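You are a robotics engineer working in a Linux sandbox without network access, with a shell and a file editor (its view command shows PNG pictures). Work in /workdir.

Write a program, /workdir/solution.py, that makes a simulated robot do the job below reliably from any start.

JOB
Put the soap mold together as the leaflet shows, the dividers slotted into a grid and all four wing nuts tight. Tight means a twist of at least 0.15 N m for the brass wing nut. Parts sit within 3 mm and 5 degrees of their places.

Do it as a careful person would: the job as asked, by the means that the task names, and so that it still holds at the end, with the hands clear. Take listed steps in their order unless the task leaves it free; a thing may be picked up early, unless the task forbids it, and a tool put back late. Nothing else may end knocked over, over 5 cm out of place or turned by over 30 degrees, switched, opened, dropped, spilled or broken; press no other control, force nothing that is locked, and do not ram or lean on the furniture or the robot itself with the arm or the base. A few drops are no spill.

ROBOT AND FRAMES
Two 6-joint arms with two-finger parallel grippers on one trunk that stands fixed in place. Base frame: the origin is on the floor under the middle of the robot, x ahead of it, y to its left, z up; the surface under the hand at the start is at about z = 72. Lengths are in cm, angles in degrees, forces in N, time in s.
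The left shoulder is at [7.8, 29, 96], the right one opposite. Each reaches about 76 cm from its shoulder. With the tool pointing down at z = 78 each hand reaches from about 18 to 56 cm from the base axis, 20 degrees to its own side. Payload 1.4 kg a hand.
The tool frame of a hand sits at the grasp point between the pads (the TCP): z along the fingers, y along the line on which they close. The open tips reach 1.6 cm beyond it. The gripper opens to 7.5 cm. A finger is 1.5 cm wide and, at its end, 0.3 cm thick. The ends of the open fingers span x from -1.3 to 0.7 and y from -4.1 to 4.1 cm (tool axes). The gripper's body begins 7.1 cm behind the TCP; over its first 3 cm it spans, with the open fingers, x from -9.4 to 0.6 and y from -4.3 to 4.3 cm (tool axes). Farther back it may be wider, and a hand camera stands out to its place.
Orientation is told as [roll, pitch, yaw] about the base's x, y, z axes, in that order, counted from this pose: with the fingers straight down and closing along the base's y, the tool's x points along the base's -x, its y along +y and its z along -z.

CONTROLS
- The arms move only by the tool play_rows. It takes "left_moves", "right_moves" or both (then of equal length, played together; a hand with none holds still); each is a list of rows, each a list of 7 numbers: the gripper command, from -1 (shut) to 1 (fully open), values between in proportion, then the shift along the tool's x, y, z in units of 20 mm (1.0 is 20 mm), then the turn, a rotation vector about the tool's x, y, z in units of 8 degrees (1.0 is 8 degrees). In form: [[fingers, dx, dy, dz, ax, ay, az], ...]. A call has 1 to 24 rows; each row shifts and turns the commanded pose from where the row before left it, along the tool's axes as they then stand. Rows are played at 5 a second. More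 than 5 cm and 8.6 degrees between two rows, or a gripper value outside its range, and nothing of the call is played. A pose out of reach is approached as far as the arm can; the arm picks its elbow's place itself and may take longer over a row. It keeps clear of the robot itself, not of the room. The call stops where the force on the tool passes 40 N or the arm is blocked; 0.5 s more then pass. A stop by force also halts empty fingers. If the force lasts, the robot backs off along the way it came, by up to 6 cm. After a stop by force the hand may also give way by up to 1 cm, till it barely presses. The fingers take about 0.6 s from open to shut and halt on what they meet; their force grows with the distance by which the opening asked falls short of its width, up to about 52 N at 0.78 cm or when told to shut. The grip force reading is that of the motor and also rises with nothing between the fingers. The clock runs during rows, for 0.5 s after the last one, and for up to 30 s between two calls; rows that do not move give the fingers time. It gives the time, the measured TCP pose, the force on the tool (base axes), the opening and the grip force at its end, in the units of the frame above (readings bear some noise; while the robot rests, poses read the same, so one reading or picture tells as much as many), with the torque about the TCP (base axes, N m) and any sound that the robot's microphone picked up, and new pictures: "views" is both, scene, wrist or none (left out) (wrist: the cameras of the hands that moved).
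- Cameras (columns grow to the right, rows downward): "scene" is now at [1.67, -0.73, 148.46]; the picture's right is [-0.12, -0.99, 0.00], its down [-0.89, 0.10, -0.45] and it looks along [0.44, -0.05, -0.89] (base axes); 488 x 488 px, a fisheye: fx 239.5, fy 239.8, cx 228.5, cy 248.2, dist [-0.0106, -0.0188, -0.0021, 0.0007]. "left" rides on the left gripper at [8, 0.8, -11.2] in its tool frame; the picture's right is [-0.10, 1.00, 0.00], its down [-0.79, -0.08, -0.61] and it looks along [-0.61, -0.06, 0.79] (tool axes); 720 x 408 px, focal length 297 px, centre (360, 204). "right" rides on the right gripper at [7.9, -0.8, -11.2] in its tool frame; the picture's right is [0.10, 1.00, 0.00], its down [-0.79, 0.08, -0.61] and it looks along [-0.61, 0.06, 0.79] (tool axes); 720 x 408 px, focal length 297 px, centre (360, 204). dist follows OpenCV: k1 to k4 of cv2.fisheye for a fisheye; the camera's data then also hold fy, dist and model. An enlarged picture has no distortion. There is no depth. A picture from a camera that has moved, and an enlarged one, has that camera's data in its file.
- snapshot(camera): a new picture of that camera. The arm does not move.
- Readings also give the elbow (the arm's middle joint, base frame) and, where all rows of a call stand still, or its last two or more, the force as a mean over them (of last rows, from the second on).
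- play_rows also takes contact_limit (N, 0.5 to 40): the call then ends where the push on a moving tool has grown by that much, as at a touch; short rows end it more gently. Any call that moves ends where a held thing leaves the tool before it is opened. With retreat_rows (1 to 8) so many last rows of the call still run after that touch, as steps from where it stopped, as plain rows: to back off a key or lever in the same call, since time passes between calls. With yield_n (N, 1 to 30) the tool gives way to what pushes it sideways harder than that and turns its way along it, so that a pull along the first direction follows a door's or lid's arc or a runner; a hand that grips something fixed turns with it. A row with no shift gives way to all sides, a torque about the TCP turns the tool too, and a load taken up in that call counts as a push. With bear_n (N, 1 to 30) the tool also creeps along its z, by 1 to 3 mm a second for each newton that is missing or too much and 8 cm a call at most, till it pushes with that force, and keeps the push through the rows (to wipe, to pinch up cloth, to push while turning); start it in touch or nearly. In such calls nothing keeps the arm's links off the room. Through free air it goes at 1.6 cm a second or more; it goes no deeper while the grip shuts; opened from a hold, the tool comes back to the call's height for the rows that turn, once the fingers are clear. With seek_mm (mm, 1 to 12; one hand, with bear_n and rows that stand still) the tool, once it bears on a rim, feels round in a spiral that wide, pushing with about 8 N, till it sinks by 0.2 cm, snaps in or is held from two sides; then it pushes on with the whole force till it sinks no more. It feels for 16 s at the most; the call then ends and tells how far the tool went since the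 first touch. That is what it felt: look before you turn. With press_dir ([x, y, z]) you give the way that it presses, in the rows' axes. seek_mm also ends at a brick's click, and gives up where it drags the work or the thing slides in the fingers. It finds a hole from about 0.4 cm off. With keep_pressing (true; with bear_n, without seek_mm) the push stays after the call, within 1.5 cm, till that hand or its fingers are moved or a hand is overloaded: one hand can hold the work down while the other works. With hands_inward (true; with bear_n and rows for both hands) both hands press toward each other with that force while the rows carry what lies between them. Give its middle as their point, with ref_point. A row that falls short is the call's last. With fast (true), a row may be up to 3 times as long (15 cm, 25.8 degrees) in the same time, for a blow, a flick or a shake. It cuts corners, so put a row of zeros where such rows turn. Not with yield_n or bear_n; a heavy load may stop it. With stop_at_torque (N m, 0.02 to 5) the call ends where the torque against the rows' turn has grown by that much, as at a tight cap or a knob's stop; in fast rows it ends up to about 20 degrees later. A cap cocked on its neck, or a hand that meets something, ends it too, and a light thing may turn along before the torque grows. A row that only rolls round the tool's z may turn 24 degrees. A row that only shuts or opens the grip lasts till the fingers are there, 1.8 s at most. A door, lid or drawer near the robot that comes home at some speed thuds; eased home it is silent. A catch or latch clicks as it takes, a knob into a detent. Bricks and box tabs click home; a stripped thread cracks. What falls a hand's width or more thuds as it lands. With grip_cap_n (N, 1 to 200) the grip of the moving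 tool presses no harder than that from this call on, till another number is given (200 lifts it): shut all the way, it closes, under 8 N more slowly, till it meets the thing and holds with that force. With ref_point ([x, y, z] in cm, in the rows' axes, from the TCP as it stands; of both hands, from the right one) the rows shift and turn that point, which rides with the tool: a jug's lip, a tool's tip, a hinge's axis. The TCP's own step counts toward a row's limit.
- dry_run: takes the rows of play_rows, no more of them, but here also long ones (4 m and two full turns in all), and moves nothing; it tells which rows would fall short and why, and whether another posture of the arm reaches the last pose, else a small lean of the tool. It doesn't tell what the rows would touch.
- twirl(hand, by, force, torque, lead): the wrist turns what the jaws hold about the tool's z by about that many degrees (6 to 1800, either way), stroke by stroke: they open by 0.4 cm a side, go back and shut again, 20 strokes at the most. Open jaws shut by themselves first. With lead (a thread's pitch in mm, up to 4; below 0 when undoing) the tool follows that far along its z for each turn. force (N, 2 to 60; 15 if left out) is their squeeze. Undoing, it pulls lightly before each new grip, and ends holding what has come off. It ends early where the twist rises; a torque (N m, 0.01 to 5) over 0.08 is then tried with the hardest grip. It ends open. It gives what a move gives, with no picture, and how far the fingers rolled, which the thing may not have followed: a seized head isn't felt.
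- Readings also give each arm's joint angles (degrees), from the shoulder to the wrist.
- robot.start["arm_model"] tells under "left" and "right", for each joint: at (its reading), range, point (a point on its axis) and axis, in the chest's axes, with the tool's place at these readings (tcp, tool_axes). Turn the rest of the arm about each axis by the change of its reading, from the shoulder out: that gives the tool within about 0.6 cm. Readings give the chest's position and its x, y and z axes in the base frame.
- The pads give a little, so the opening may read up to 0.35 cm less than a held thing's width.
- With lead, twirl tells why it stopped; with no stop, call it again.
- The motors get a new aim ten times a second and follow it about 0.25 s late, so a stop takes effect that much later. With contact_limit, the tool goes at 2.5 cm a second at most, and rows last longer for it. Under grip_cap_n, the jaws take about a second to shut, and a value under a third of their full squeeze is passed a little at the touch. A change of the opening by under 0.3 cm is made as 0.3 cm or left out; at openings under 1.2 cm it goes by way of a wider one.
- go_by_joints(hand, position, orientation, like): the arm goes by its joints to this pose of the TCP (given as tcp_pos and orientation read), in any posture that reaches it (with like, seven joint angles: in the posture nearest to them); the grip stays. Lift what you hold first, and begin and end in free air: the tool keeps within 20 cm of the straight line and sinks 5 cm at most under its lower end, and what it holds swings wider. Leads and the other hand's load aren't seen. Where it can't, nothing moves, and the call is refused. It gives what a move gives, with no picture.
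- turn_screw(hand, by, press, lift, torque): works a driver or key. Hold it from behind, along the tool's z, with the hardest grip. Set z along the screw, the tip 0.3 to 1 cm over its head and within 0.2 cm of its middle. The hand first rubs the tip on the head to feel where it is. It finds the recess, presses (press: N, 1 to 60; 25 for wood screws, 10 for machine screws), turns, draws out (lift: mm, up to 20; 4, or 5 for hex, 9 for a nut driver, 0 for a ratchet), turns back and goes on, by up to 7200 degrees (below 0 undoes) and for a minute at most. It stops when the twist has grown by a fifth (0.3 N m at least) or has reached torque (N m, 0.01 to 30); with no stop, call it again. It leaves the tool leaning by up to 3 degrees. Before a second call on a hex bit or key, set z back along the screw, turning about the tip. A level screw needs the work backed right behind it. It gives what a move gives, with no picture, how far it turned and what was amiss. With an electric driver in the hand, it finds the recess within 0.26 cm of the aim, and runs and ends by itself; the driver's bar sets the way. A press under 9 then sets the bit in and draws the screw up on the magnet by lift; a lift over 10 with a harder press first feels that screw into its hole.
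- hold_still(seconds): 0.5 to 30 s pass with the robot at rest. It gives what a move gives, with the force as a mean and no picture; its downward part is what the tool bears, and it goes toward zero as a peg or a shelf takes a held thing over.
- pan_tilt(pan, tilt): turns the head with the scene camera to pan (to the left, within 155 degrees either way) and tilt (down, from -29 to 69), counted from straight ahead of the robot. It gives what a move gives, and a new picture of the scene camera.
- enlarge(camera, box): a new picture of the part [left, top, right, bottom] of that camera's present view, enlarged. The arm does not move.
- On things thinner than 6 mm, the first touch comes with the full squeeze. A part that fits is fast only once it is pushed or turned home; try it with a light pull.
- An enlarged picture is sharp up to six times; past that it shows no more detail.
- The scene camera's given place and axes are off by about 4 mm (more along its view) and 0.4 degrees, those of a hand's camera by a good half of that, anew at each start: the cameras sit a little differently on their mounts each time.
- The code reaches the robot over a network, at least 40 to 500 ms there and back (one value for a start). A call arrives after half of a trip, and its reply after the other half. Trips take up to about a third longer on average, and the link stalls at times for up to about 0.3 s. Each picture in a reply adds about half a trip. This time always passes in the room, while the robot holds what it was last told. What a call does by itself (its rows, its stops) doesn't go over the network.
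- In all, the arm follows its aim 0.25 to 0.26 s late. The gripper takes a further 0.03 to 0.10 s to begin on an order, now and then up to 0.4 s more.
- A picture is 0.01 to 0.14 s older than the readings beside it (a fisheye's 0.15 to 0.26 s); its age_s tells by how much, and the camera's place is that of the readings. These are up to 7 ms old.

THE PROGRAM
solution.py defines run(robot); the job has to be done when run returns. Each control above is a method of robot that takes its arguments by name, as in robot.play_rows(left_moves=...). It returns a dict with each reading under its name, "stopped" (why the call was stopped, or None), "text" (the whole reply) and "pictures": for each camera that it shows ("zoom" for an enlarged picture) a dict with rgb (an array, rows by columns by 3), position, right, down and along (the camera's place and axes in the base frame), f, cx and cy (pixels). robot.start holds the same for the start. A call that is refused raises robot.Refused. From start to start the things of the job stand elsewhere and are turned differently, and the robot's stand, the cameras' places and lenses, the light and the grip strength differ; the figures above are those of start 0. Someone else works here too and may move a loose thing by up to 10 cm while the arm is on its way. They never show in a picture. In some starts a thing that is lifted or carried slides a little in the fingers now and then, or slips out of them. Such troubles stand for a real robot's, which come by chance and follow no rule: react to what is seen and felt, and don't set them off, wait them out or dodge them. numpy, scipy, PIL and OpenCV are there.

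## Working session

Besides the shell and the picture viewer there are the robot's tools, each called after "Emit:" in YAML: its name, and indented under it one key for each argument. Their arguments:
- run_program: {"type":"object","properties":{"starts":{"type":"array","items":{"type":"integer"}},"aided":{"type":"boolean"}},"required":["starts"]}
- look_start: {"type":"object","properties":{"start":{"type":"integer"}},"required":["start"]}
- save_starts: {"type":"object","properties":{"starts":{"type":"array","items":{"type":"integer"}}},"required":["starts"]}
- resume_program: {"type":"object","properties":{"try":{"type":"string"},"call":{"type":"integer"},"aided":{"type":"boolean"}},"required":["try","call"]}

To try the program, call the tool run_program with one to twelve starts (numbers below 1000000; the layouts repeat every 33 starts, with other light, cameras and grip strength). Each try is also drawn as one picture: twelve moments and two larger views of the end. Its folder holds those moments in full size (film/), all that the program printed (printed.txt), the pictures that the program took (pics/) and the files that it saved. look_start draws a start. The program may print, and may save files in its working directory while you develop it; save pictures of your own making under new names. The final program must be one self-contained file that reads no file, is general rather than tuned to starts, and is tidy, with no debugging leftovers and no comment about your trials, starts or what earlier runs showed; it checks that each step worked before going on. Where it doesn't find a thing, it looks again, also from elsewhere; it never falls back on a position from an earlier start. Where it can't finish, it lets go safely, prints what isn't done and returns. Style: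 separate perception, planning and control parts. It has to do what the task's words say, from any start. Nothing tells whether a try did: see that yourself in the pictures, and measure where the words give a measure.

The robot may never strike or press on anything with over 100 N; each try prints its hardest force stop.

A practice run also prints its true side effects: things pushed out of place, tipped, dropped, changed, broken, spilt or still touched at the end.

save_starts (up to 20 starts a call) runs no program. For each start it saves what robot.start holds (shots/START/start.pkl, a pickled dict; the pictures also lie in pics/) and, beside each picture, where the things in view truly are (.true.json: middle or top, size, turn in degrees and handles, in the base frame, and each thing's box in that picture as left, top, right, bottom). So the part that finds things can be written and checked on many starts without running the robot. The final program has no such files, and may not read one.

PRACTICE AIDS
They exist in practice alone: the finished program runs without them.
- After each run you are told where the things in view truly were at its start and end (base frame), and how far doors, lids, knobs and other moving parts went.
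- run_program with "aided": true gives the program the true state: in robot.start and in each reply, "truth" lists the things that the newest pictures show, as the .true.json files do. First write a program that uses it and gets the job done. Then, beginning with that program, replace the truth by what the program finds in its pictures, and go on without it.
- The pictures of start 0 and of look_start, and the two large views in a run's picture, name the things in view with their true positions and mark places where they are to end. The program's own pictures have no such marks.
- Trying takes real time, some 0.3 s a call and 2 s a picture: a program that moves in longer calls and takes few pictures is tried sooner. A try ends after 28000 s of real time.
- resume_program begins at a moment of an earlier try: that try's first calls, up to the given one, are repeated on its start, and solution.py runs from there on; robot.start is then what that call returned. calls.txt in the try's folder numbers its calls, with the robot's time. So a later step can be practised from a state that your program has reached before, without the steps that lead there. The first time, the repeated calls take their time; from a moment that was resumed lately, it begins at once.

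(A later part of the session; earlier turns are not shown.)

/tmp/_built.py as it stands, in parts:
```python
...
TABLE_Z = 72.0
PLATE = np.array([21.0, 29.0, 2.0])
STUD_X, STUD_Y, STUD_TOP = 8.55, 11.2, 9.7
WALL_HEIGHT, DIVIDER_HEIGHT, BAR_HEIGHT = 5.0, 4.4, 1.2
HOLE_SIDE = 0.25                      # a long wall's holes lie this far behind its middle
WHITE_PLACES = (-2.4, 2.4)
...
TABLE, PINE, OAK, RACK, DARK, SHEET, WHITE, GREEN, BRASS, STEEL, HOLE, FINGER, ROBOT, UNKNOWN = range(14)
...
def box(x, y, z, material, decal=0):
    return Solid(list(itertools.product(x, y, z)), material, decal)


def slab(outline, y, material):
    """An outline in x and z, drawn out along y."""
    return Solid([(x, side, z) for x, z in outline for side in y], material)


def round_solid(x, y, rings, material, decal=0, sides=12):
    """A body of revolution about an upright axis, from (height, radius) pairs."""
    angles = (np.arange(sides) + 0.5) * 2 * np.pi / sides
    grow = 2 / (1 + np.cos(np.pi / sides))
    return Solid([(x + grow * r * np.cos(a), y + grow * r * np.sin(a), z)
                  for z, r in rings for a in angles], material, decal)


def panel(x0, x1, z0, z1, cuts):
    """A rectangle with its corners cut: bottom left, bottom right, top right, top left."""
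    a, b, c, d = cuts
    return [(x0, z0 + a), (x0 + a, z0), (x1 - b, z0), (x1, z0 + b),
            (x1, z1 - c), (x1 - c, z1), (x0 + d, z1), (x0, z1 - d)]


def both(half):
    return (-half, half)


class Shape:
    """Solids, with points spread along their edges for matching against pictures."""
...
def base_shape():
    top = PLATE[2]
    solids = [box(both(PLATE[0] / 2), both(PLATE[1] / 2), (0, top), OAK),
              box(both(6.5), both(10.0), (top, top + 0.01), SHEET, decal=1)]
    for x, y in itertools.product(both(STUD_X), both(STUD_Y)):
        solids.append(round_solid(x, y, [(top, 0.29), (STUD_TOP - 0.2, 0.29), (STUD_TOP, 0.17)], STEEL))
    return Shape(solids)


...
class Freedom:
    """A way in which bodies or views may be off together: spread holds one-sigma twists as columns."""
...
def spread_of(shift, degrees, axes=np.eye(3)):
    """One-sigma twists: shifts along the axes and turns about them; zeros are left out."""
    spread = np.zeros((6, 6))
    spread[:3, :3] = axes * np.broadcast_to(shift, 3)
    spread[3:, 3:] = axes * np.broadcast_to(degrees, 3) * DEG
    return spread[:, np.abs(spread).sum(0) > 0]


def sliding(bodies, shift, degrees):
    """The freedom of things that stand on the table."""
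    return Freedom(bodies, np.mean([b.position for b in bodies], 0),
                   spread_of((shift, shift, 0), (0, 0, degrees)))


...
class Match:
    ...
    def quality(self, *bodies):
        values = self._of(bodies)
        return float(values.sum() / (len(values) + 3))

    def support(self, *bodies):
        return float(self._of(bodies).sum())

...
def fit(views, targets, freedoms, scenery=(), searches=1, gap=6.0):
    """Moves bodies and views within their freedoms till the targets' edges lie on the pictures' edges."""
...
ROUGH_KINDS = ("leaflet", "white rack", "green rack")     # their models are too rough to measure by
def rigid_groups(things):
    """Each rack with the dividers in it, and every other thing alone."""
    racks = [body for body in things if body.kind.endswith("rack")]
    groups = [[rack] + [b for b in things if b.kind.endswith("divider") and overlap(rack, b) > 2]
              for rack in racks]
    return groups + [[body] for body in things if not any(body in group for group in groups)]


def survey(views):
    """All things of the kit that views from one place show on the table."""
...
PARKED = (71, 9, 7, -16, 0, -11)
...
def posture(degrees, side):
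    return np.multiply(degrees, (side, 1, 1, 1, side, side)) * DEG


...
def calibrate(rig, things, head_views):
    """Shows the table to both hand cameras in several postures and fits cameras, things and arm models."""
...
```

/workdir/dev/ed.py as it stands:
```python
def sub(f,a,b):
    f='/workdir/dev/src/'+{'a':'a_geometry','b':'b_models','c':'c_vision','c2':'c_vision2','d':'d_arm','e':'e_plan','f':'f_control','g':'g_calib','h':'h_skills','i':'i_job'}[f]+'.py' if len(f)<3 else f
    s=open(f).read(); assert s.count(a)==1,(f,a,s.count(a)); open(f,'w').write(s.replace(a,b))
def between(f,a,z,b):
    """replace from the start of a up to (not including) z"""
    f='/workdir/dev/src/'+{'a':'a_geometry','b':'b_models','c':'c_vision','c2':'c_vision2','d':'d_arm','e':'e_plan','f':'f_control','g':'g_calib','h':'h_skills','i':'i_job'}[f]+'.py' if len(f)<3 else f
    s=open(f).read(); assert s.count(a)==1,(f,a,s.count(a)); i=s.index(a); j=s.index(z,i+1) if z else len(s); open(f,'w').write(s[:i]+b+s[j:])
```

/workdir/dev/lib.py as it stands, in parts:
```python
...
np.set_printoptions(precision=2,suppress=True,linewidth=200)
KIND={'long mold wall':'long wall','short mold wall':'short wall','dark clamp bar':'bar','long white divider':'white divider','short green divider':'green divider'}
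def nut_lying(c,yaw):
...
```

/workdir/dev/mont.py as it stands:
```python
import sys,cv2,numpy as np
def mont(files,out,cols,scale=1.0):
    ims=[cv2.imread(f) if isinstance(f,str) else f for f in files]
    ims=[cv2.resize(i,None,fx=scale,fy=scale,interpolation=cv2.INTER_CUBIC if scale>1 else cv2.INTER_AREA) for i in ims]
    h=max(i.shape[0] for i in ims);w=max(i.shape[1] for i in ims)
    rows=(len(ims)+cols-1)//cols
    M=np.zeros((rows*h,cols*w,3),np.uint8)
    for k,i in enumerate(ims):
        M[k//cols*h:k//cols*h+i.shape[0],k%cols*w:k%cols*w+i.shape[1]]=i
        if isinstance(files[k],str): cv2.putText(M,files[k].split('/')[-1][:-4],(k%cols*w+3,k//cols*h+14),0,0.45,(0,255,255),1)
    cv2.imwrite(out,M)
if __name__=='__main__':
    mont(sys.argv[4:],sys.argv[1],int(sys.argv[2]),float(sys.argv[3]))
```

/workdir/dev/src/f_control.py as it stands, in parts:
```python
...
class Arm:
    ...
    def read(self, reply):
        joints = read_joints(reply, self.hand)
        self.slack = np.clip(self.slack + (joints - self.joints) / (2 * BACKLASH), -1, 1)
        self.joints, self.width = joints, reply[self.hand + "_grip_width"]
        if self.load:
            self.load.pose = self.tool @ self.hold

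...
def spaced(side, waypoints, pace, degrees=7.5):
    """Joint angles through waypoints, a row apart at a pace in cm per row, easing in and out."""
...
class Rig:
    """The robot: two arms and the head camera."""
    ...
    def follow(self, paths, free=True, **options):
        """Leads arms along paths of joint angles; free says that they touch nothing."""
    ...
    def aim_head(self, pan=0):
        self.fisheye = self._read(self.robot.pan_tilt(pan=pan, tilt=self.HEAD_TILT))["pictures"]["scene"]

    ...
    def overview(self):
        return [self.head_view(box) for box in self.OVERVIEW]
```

View /workdir/runs/022_start0/film.png

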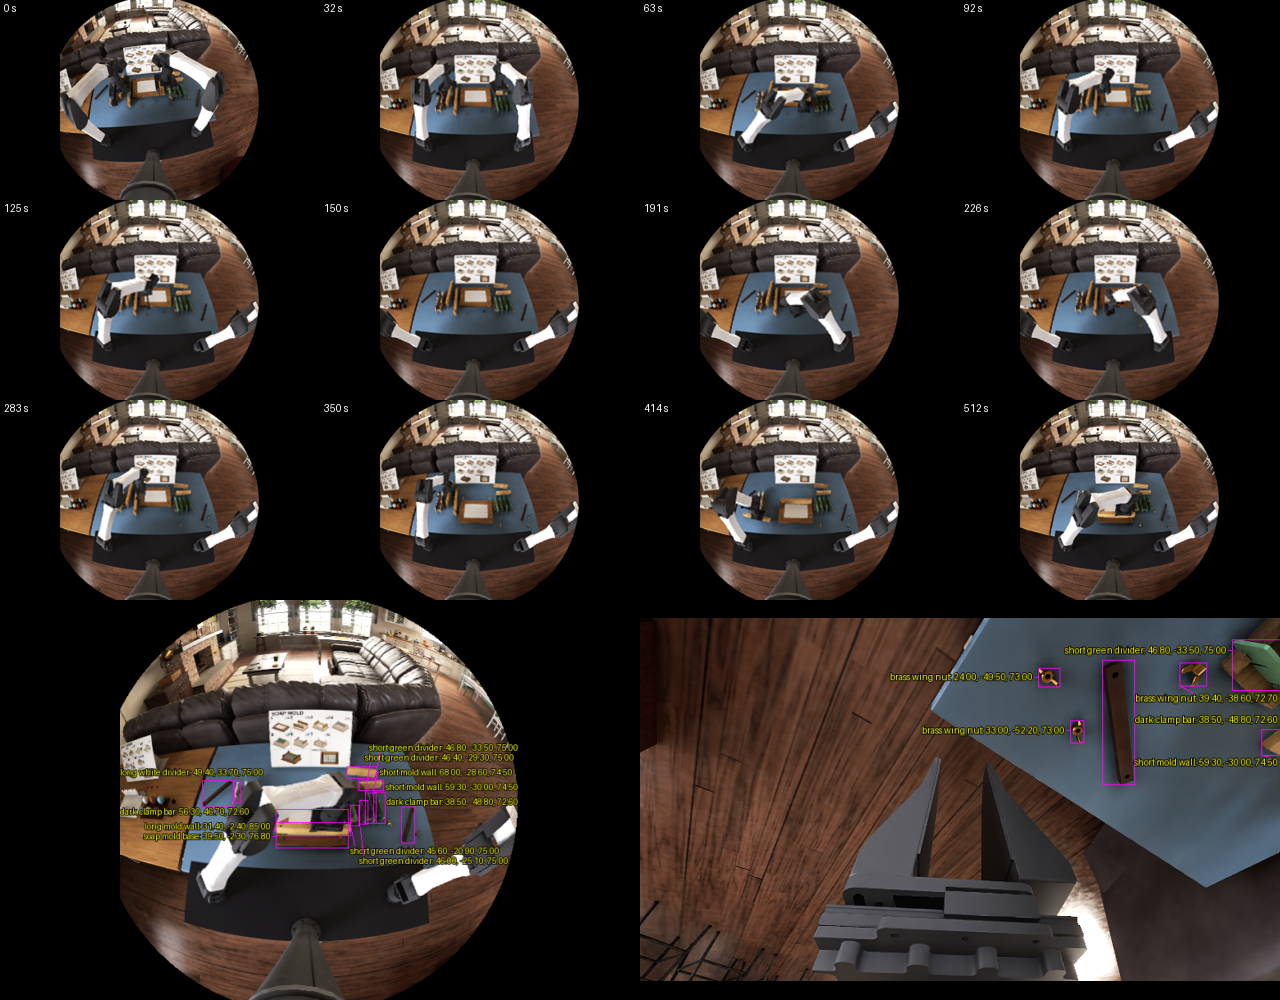

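```bash
cd /workdir/runs/022_start0; ls look_01[89]* look_02[23]*; python3 ../../dev/mont.py /tmp/m.png 2 0.9 look_0197_0.jpg look_0197_1.jpg look_0229_0.jpg look_0229_1.jpg
```

```text
look_0180_0.jpg
look_0180_1.jpg
look_0188_0.jpg
look_0188_1.jpg
look_0191_0.jpg
look_0191_1.jpg
look_0194_0.jpg
look_0194_1.jpg
look_0197_0.jpg
look_0197_1.jpg
look_0221_0.jpg
look_0221_1.jpg
look_0229_0.jpg
look_0229_1.jpg
look_0232_0.jpg
look_0232_1.jpg
look_0235_0.jpg
look_0235_1.jpg
look_0238_0.jpg
look_0238_1.jpg
```

View /tmp/m.png

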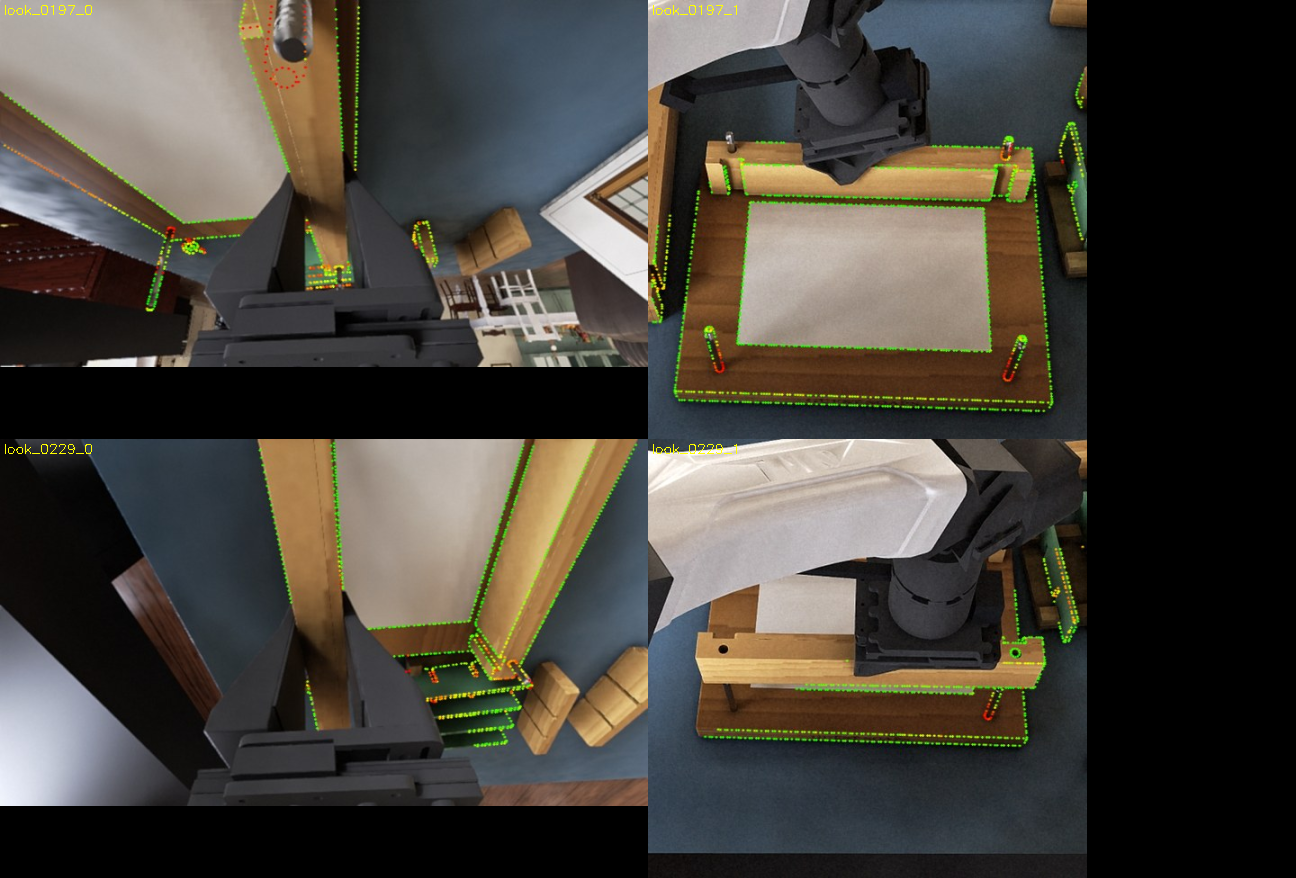

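```bash
cd /workdir/runs/022_start0; ls pics | sed -n '1,400p' | grep -v json | tr '\n' ' ' | cut -c1-2000; grep -n "" calls.txt | sed -n '194,202p' | cut -c1-150; python3 - <<'E'
import pickle
L=pickle.load(open('log.pkl','rb'))
for i in (196,197,198,199,200,201):
    for t in L[i][2].get('truth',[]):
        if 'long mold' in t['name'] or 'base' in t['name']: print(i,t)
E
```

```text
000_left.png 000_right.png 000_scene.png 002_scene.png 003_zoom.png 004_zoom.png 005_zoom.png 006_left.png 006_right.png 008_left.png 008_right.png 009_left.png 009_right.png 011_left.png 011_right.png 012_left.png 012_right.png 014_left.png 014_right.png 015_left.png 015_right.png 017_left.png 017_right.png 021_left.png 022_zoom.png 039_zoom.png 040_zoom.png 041_zoom.png 045_left.png 046_zoom.png 062_zoom.png 063_zoom.png 064_zoom.png 068_left.png 069_zoom.png 083_zoom.png 084_zoom.png 085_zoom.png 089_left.png 090_zoom.png 100_zoom.png 101_zoom.png 102_zoom.png 106_right.png 107_zoom.png 118_right.png 119_zoom.png 126_right.png 127_zoom.png 129_right.png 130_zoom.png 136_right.png 137_zoom.png 145_right.png 146_zoom.png 148_right.png 149_zoom.png 156_right.png 157_zoom.png 165_right.png 166_zoom.png 170_left.png 172_right.png 182_left.png 183_zoom.png 188_left.png 190_right.png 200_left.png 201_zoom.png 204_left.png 209_left.png 211_left.png 212_zoom.png 219_left.png 220_zoom.png 222_left.png 223_zoom.png 226_left.png 227_zoom.png 229_left.png 230_zoom.png 234_left.png 239_left.png 245_left.png 248_left.png 253_left.png 255_left.png 256_zoom.png 263_left.png 264_zoom.png 266_left.png 267_zoom.png 270_left.png 271_zoom.png 273_left.png 274_zoom.png 278_left.png 279_zoom.png 284_left.png 285_zoom.png 287_left.png 288_zoom.png 291_left.png 292_zoom.png 294_left.png 295_zoom.png 300_left.png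 301_zoom.png 303_left.png 304_zoom.png 306_left.png 307_zoom.png 309_left.png 310_zoom.png 315_left.png 316_zoom.png 323_left.png 324_zoom.png 326_left.png 327_zoom.png 329_left.png 330_zoom.png 
194:194 372.1 s enlarge
195:195 377.7 s play_rows
196:196 378.0 s snapshot
197:197 378.3 s enlarge
198:198 379.9 s play_rows
199:199 381.3 s play_rows
200:200 387.8 s play_rows
201:201 388.0 s snapshot
202:202 390.1 s play_rows
196 {'name': 'long mold wall', 'centre': [49.6, 15.8, 74.5], 'size': [26.8, 2.2, 5.0], 'yaw': 1.0, 'tilt': 0, 'foot_top_z': [72.0, 77.0]}
196 {'name': 'long mold wall', 'centre': [47.8, -2.7, 76.9], 'size': [26.8, 2.2, 5.0], 'yaw': -92.0, 'tilt': 1, 'foot_top_z': [74.4, 79.4]}
196 {'name': 'soap mold base', 'centre': [39.5, -2.3, 76.8], 'size': [29.0, 21.0, 9.7], 'yaw': -92.0, 'tilt': 0, 'foot_top_z': [72.0, 81.7]}
197 {'name': 'long mold wall', 'centre': [49.6, 15.8, 74.5], 'size': [26.8, 2.2, 5.0], 'yaw': 1.0, 'tilt': 0, 'foot_top_z': [72.0, 77.0]}
197 {'name': 'long mold wall', 'centre': [47.8, -2.7, 76.9], 'size': [26.8, 2.2, 5.0], 'yaw': -92.0, 'tilt': 1, 'foot_top_z': [74.4, 79.4]}
197 {'name': 'soap mold base', 'centre': [39.5, -2.3, 76.8], 'size': [29.0, 21.0, 9.7], 'yaw': -92.0, 'tilt': 0, 'foot_top_z': [72.0, 81.7]}
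198 {'name': 'long mold wall', 'centre': [49.6, 15.8, 74.5], 'size': [26.8, 2.2, 5.0], 'yaw': 1.0, 'tilt': 0, 'foot_top_z': [72.0, 77.0]}
198 {'name': 'long mold wall', 'centre': [47.9, -2.7, 76.9], 'size': [26.8, 2.2, 5.0], 'yaw': -92.0, 'tilt': 0, 'foot_top_z': [74.4, 79.4]}
198 {'name': 'soap mold base', 'centre': [39.5, -2.3, 76.8], 'size': [29.0, 21.0, 9.7], 'yaw': -92.0, 'tilt': 0, 'foot_top_z': [72.0, 81.7]}
199 {'name': 'long mold wall', 'centre': [49.6, 15.8, 74.5], 'size': [26.8, 2.2, 5.0], 'yaw': 1.0, 'tilt': 0, 'foot_top_z': [72.0, 77.0]}
199 {'name': 'long mold wall', 'centre': [47.9, -2.7, 76.9], 'size': [26.8, 2.2, 5.0], 'yaw': -92.0, 'tilt': 0, 'foot_top_z': [74.4, 79.4]}
199 {'name': 'soap mold base', 'centre': [39.5, -2.3, 76.8], 'size': [29.0, 21.0, 9.7], 'yaw': -92.0, 'tilt': 0, 'foot_top_z': [72.0, 81.7]}
200 {'name': 'long mold wall', 'centre': [49.6, 15.8, 74.5], 'size': [26.8, 2.2, 5.0], 'yaw': 1.0, 'tilt': 0, 'foot_top_z': [72.0, 77.0]}
200 {'name': 'long mold wall', 'centre': [47.9, -2.7, 76.9], 'size': [26.8, 2.2, 5.0], 'yaw': -92.0, 'tilt': 0, 'foot_top_z': [74.4, 79.4]}
200 {'name': 'soap mold base', 'centre': [39.5, -2.3, 76.8], 'size': [29.0, 21.0, 9.7], 'yaw': -92.0, 'tilt': 0, 'foot_top_z': [72.0, 81.7]}
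201 {'name': 'long mold wall', 'centre': [49.6, 15.8, 74.5], 'size': [26.8, 2.2, 5.0], 'yaw': 1.0, 'tilt': 0, 'foot_top_z': [72.0, 77.0]}
201 {'name': 'long mold wall', 'centre': [47.9, -2.7, 76.9], 'size': [26.8, 2.2, 5.0], 'yaw': -92.0, 'tilt': 0, 'foot_top_z': [74.4, 79.4]}
201 {'name': 'soap mold base', 'centre': [39.5, -2.3, 76.8], 'size': [29.0, 21.0, 9.7], 'yaw': -92.0, 'tilt': 0, 'foot_top_z': [72.0, 81.7]}
```

```bash
cd /workdir/runs/022_start0; python3 ../../dev/mont.py /tmp/m.png 2 1.0 pics/182_left.png pics/229_left.png pics/211_left.png pics/255_left.png
```

```text
(no output)
```

View /tmp/m.png

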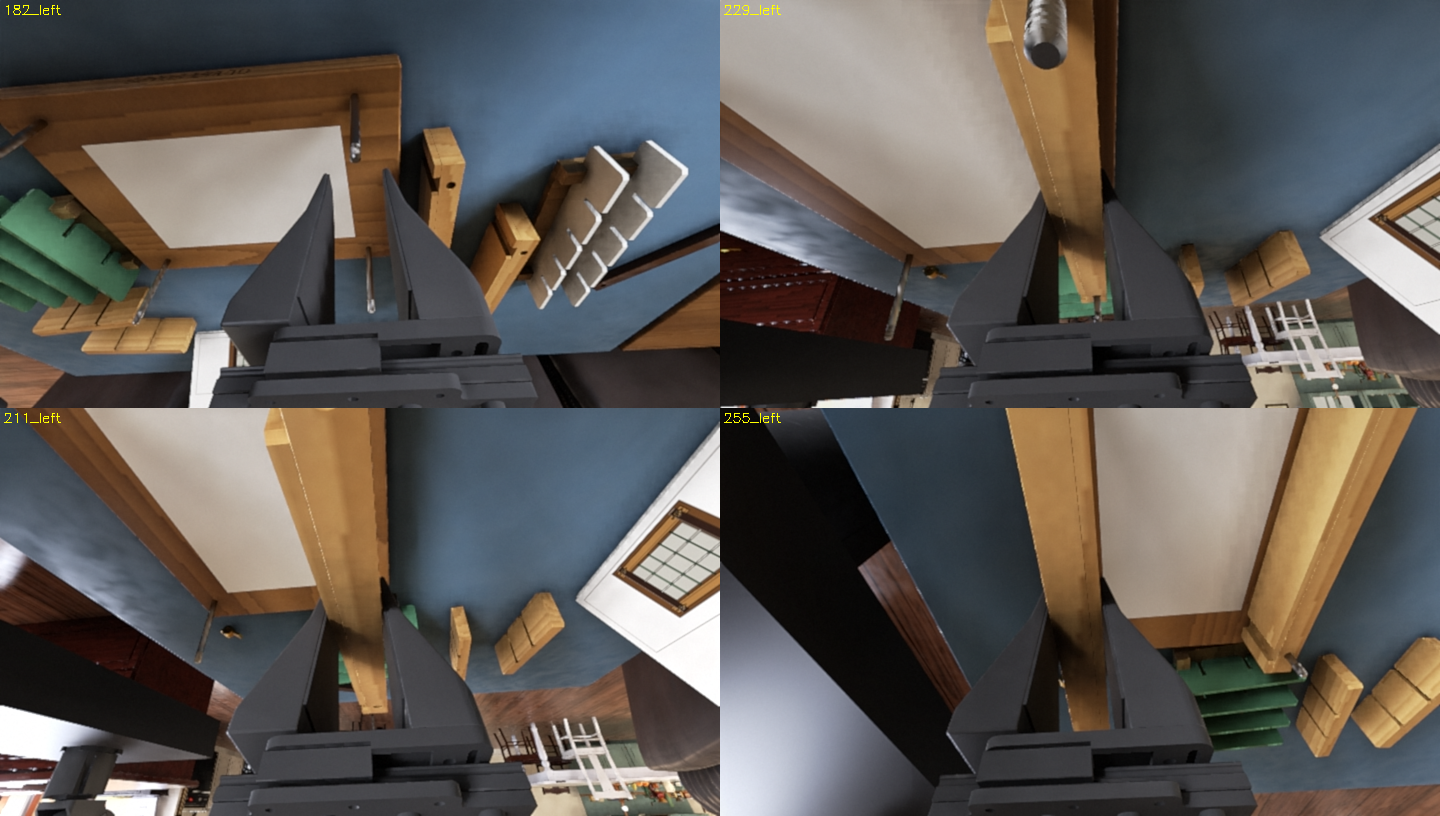

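```bash
cd /workdir; df -h . | tail -1; cat >> dev/lib.py <<'E'

from PIL import Image
def pic_groups(run):
    g={}
    for f in sorted(glob.glob(run+'/pics/*.png'),key=lambda f:int(os.path.basename(f).split('_')[0])):
        n,c=os.path.basename(f)[:-4].split('_');g.setdefault(int(n),{})[c]=f
    return list(g.values())
def load_pic(f):
    d=json.load(open(f[:-4]+'.json'));d['rgb']=np.array(Image.open(f).convert('RGB'));return d
class Replay:
    def __init__(s,run):
        run='/workdir/runs/'+run;s.L=pickle.load(open(run+'/log.pkl','rb'));s.G=pic_groups(run);s.i=0;s.g=0;s.start=s.L[0][2]
    def __getattr__(s,name):
        def call(**kw):
            s.i+=1;n,k,r,_=s.L[s.i];assert n==name,(s.i,n,name);r=dict(r)
            if n in('snapshot','enlarge','pan_tilt') or k.get('views'):
                s.g+=1;r['pictures']={c:load_pic(f) for c,f in s.G[s.g].items()}
            return r
        return call
def replay_calib(run):
    robot=Replay(run);rig=Rig(robot)
    rig.follow({a:spaced(a.side,[a.joints,posture(PARKED,a.side)],3.5) for a in rig.arms})
    rig.aim_head();V=rig.overview();things=survey(V)
    sights=calibrate(rig,things,V)
    return robot,rig,things,V,sights
E
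cat > dev/t27.py <<'E'
exec(open('/workdir/dev/lib.py').read())
import copy
robot,rig,things,V,sights=replay_calib(sys.argv[1])
hv=[v for a in rig.arms for _,v in sights[a]]
base=things[0]
def mk(p):
    top=p['top']
    solids=[box(both(p['hx']),both(p['hy']),(p['bot'],top),OAK),box(both(p['sx']),both(p['sy']),(top+p['sz'],top+p['sz']+.01),SHEET,decal=1)]
    for x,y in itertools.product(both(p['tx']),both(p['ty'])): solids.append(round_solid(x,y,[(top,p['r']),(p['st']-.2,p['r']),(p['st'],.17)],STEEL))
    return Shape(solids)
P=dict(top=2.0,bot=0.0,hx=10.5,hy=14.5,sx=6.5,sy=10.0,sz=0.0,tx=8.55,ty=11.2,st=9.7,r=.29)
targets=[b for b in things if b.kind not in ROUGH_KINDS]
def score(p,keep=False):
    base.shape=mk(p);saved=[(m,m.pose) for m in things+V+hv]
    fr=[Freedom(V,V[0].eye,spread_of(.5,.5))]+[Freedom([v],v.eye,spread_of(.5,1)) for v in hv]+[sliding(g,.5,5 if g[0].kind=='nut' else 1) for g in rigid_groups(things)]
    m=fit(V+hv,targets,fr,things,searches=0,gap=6.0)
    if not keep:
        for o,q in saved: o.pose=q
    return m.support(),m.quality(base)
for top in (2.0,2.2,2.4,2.6):
  for bot in (0,.4):
    print(top,bot,np.array(score(dict(P,top=top,bot=bot))))
E
time python3 dev/t27.py 022_start0
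```

```text
/dev/vda        252G  2.8G   79G   4% /
2.0 0 [11459.38     0.49]
2.0 0.4 [11395.53     0.46]
2.2 0 [11798.63     0.58]
2.2 0.4 [11819.45     0.58]
2.4 0 [11874.19     0.59]
2.4 0.4 [11984.91     0.63]
2.6 0 [11610.22     0.53]
2.6 0.4 [11816.83     0.59]
real	0m29.568s
user	0m41.239s
sys	0m0.271s
```

```bash
cd /workdir; python3 - <<'E'
s=open('dev/t27.py').read()
i=s.index('for top in')
s=s[:i]+'''P.update(top=2.4,bot=.4)
score(P,True);score(P,True)
for rnd in range(2):
  for k,d in dict(top=.08,bot=.15,hx=.06,hy=.06,sx=.06,sy=.06,tx=.06,ty=.06,st=.12,r=.04).items():
    s=[score(dict(P,**{k:P[k]+j*d}))[0] for j in (-1,0,1)]
    c=s[0]-2*s[1]+s[2];x=np.clip((s[0]-s[2])/2/c,-1.5,1.5) if c<0 else np.sign(s[2]-s[0])
    P[k]+=x*d;print(k,round(P[k],3),np.round(np.array(s)-s[1]),end='; ')
  print(score(P,True))
'''
open('dev/t27.py','w').write(s)
E
(python3 dev/t27.py 022_start0 > /tmp/a.txt &) ; OMP_NUM_THREADS=1 python3 dev/t27.py 022_start11; sleep 20; cat /tmp/a.txt
```

```text
top 2.412 [-33.   0. -17.]; bot 0.347 [ -8.   0. -48.]; hx 10.461 [ 10.   0. -75.]; hy 14.428 [ 27.   0. -65.]; sx 6.544 [-16.   0.   3.]; sy 10.005 [-8.  0. -6.]; tx 8.583 [-48.   0.   2.]; ty 11.271 [-56.   0.  23.]; st 9.61 [  7.   0. -34.]; r 0.33 [-3.  0. 22.]; (11341.806314739602, 0.6057078908526845)
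top 2.373 [ -0.   0. -29.]; bot 0.223 [ 14.   0. -57.]; hx 10.447 [-10.   0. -29.]; hy 14.461 [-37.   0.   2.]; sx 6.519 [ -2.   0. -18.]; sy 10.025 [-23.   0.  -4.]; tx 8.597 [-37.   0. -13.]; ty 11.284 [-31.   0. -12.]; st 9.599 [-11.   0. -16.]; r 0.319 [-19.   0. -65.]; (11307.89213989468, 0.624053920433792)
top 2.395 [-18.   0. -23.]; bot 0.25 [ 19.   0. -16.]; hx 10.437 [ 35.   0. -98.]; hy 14.453 [ 15.   0. -68.]; sx 6.57 [-18.   0.   7.]; sy 10.018 [-6.  0. -1.]; tx 8.579 [-58.   0.  -1.]; ty 11.29 [-80.   0.  43.]; st 9.612 [ 11.   0. -58.]; r 0.33 [14.  0. 29.]; (12147.826134761146, 0.6361855668570877)
top 2.404 [-40.   0. -25.]; bot 0.268 [-35.   0. -22.]; hx 10.436 [-35.   0. -39.]; hy 14.459 [-14.   0. -10.]; sx 6.552 [-10.   0. -42.]; sy 10.059 [-11.   0.   2.]; tx 8.598 [-59.   0. -13.]; ty 11.287 [-22.   0. -28.]; st 9.619 [-57.   0. -44.]; r 0.322 [-36.   0. -83.]; (12093.212045831262, 0.6555214953935625)
```

```bash
cd /workdir; cat > /tmp/p.py <<'E'
import sys; sys.path.insert(0,'/workdir/dev')
from ed import *
sub('b','PLATE = np.array([21.0, 29.0, 2.0])','PLATE = np.array([20.9, 28.9, 2.4])')
sub('b','8.55, 11.2, 9.7','8.6, 11.3, 9.65')
sub('b','HOLE_SIDE = 0.25 ','HOLE_SIDE = 0.3  ')
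sub('b','(0, top), OAK','(0.25, top), OAK')
sub('b','both(6.5), both(10.0)','both(6.53), both(10.03)')
sub('b','(top, 0.29), (STUD_TOP - 0.2, 0.29), (STUD_TOP, 0.17)','(top, 0.32), (STUD_TOP - 0.15, 0.32), (STUD_TOP, 0.2)')
E
python3 /tmp/p.py
cat > dev/t28.py <<'E'
exec(open('/workdir/dev/lib.py').read())
robot,rig,things,V,sights=replay_calib(sys.argv[1])
print({t['name']:t['size'] for t in robot.start['truth']})
hv=[v for a in rig.arms for _,v in sights[a]]
def lw(p):
    h,cut=2.5,p['cut'];g0,g1=p['g']-p['gw'],p['g']+p['gw']
    s=[box(both(13.4),(p['gd'],1.1),both(h),PINE),slab(panel(-g0,g0,-h,h,[cut]*4),(-1.1,p['gd']),PINE),slab(panel(g1,13.4,-h,h,[cut,0,0,cut]),(-1.1,p['gd']),PINE),slab(panel(-13.4,-g1,-h,h,[0,cut,cut,0]),(-1.1,p['gd']),PINE)]
    return Shape(s+[round_solid(x,p['hs'],[(h,p['r']),(h+.01,p['r'])],HOLE,decal=1) for x in both(p['hx'])])
def sw(p):
    h,cut,lead=2.5,p['cut'],p['lead'];near,far=p['g']-p['gw'],p['g']+p['gw'];L=p['L']
    return Shape([slab(panel(-L,L,-h,h,[cut]*4),(p['gd'],.7),PINE),slab(panel(-near,near,-h,h,[lead]*4),(-.7,p['gd']),PINE),slab(panel(far,L,-h,h,[lead,cut,cut,lead]),(-.7,p['gd']),PINE),slab(panel(-L,-far,-h,h,[cut,lead,lead,cut]),(-.7,p['gd']),PINE)])
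def dv(p,slots,up,mat):
    h,cut,half=2.2,p['cut'],p['L']
    stops=[-half]+[x+s for x in slots for s in both(p['w'])]+[half]
    o=[panel(-half,half,-h,p['d'],[cut,cut,0,0])]+[panel(a,b,p['d'],h,[0,0,cut,cut]) for a,b in zip(stops[::2],stops[1::2])]
    return Shape([slab([(x,up*z) for x,z in q],both(p['t']),mat) for q in o])
def br(p): return Shape([box(both(p['L']),both(1.0),both(.6),DARK)]+[round_solid(x,0,[(.6,p['r']),(.61,p['r'])],HOLE,decal=1) for x in both(p['hx'])])
M={'long wall':(lw,dict(g=11.2,gw=.75,gd=-.6,cut=.15,hs=.3,hx=11.3,r=.35)),'short wall':(sw,dict(g=2.4,gw=.25,gd=-.25,cut=.25,lead=.15,L=7.65)),
'white divider':(lambda p:dv(p,(-p['b'],-p['a'],p['a'],p['b']),1,WHITE),dict(a=2.1,b=6.3,w=.25,d=0,cut=.2,L=10.9,t=.2)),
'green divider':(lambda p:dv(p,both(p['a']),-1,GREEN),dict(a=2.4,w=.25,d=0,cut=.2,L=7.1,t=.2)),'bar':(br,dict(L=9.9,hx=8.6,r=.35))}
for kind,(mk,P) in M.items():
    T=[b for b in things if b.kind==kind]
    def score(p):
        sh=mk(p);saved=[(m,m.pose) for m in T]
        for b in T: b.shape=sh
        m=fit(hv,T,[sliding([b],.3,1) for b in T],things,searches=0,gap=2.0)
        for o,q in saved: o.pose=q
        return m.support()
    print(kind)
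    for k in P:
        xs=np.array([-.12,-.06,0,.06,.12]);s=np.array([score(dict(P,**{k:P[k]+j})) for j in xs])
        print('  ',k,P[k],np.round(s-s[2]))
E
(OMP_NUM_THREADS=1 python3 dev/t28.py 022_start0 > /tmp/a.txt &) ; OMP_NUM_THREADS=1 python3 dev/t28.py 022_start11 > /tmp/b.txt; sleep 8; head -1 /tmp/a.txt; paste /tmp/a.txt /tmp/b.txt | tail -n +2
```

```text
{'long mold wall': [26.8, 2.2, 5.0], 'short mold wall': [15.3, 1.4, 5.0], 'dark clamp bar': [19.8, 2.0, 1.2], 'long white divider': [21.8, 0.4, 4.4], 'short green divider': [14.2, 0.4, 4.4], 'brass wing nut': [3.4, 1.5, 1.9]}
long wall	long wall
   g 11.2 [-115.  -76.    0.   36.   47.]	   g 11.2 [-155.  -88.    0.   58.   62.]
   gw 0.75 [-14.  -8.   0. -35. -54.]	   gw 0.75 [-48. -11.   0. -20. -48.]
   gd -0.6 [ -59.  -50.    0.  -40. -119.]	   gd -0.6 [-129.  -65.    0.  -52. -153.]
   cut 0.15 [ -3.  11.   0. -38. -18.]	   cut 0.15 [-24.  -7.   0. -27. -13.]
   hs 0.3 [-63. -27.   0.   5.  -8.]	   hs 0.3 [-69. -21.   0.  -7. -56.]
   hx 11.3 [-32.  -6.   0. -13. -40.]	   hx 11.3 [-53.  -8.   0. -27. -76.]
   r 0.35 [-31.   2.   0. -40. -90.]	   r 0.35 [ -69.   -5.    0.  -59. -152.]
short wall	short wall
   g 2.4 [-138.  -64.    0.   26.   -0.]	   g 2.4 [-137.  -76.    0.   31.   -8.]
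   gw 0.25 [-76.   3.   0.   0. -45.]	   gw 0.25 [-117.  -23.    0.  -19.  -79.]
   gd -0.25 [-71. -41.   0.  75.  48.]	   gd -0.25 [-36.  -0.   0.  77.  69.]
   cut 0.25 [-20. -37.   0.  -3.   9.]	   cut 0.25 [-27. -34.   0.  -5.  15.]
   lead 0.15 [  0.  17.   0. -25. -10.]	   lead 0.15 [-11.  19.   0. -28. -14.]
   L 7.65 [-266.  -44.    0.  -69. -255.]	   L 7.65 [-134.  -34.    0.  -60. -158.]
white divider	white divider
   a 2.1 [-138.  -49.    0.    9.   -8.]	   a 2.1 [-135.  -49.    0.   14.    9.]
   b 6.3 [-137.  -80.    0.   95.  169.]	   b 6.3 [-145.  -89.    0.  110.  196.]
   w 0.25 [-50.   4.   0.  -8. -93.]	   w 0.25 [-52. -20.   0.  -9. -77.]
   d 0 [34.  6.  0. -5.  0.]	   d 0 [ 37.  -6.   0. -18. -50.]
   cut 0.2 [129.  35.   0.  72.  20.]	   cut 0.2 [ 98.  17.   0.  60. -21.]
   L 10.9 [-131.  -57.    0.   -4.  -69.]	   L 10.9 [-106.  -42.    0.   -6.  -57.]
   t 0.2 [-1124.  -841.     0.   100.  -480.]	   t 0.2 [-1114.  -758.     0.    96.  -491.]
green divider	green divider
   a 2.4 [-73. -26.   0.  13.  14.]	   a 2.4 [-107.  -43.    0.    9.    7.]
   w 0.25 [-36.  -2.   0.  -3. -33.]	   w 0.25 [-38.  -1.   0. -29. -64.]
   d 0 [78. 65.  0. -1. 10.]	   d 0 [ -4.  -5.   0.   3. -12.]
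   cut 0.2 [72. 27.  0. 46. 16.]	   cut 0.2 [50. 24.  0. 29. 11.]
   L 7.1 [-270. -122.    0.    4. -117.]	   L 7.1 [-168.  -62.    0.   -7. -111.]
   t 0.2 [-1017.  -633.     0.  -190. -1051.]	   t 0.2 [-990. -630.    0. -110. -861.]
bar	bar
   L 9.9 [-19.  -5.   0. -12. -44.]	   L 9.9 [-12.  -4.   0. -17. -69.]
   hx 8.6 [-23.  -9.   0.  -1. -13.]	   hx 8.6 [-26.  -5.   0.  -6. -24.]
   r 0.35 [-26.  -7.   0. -11. -38.]	   r 0.35 [-51.  -8.   0. -14. -52.]
```

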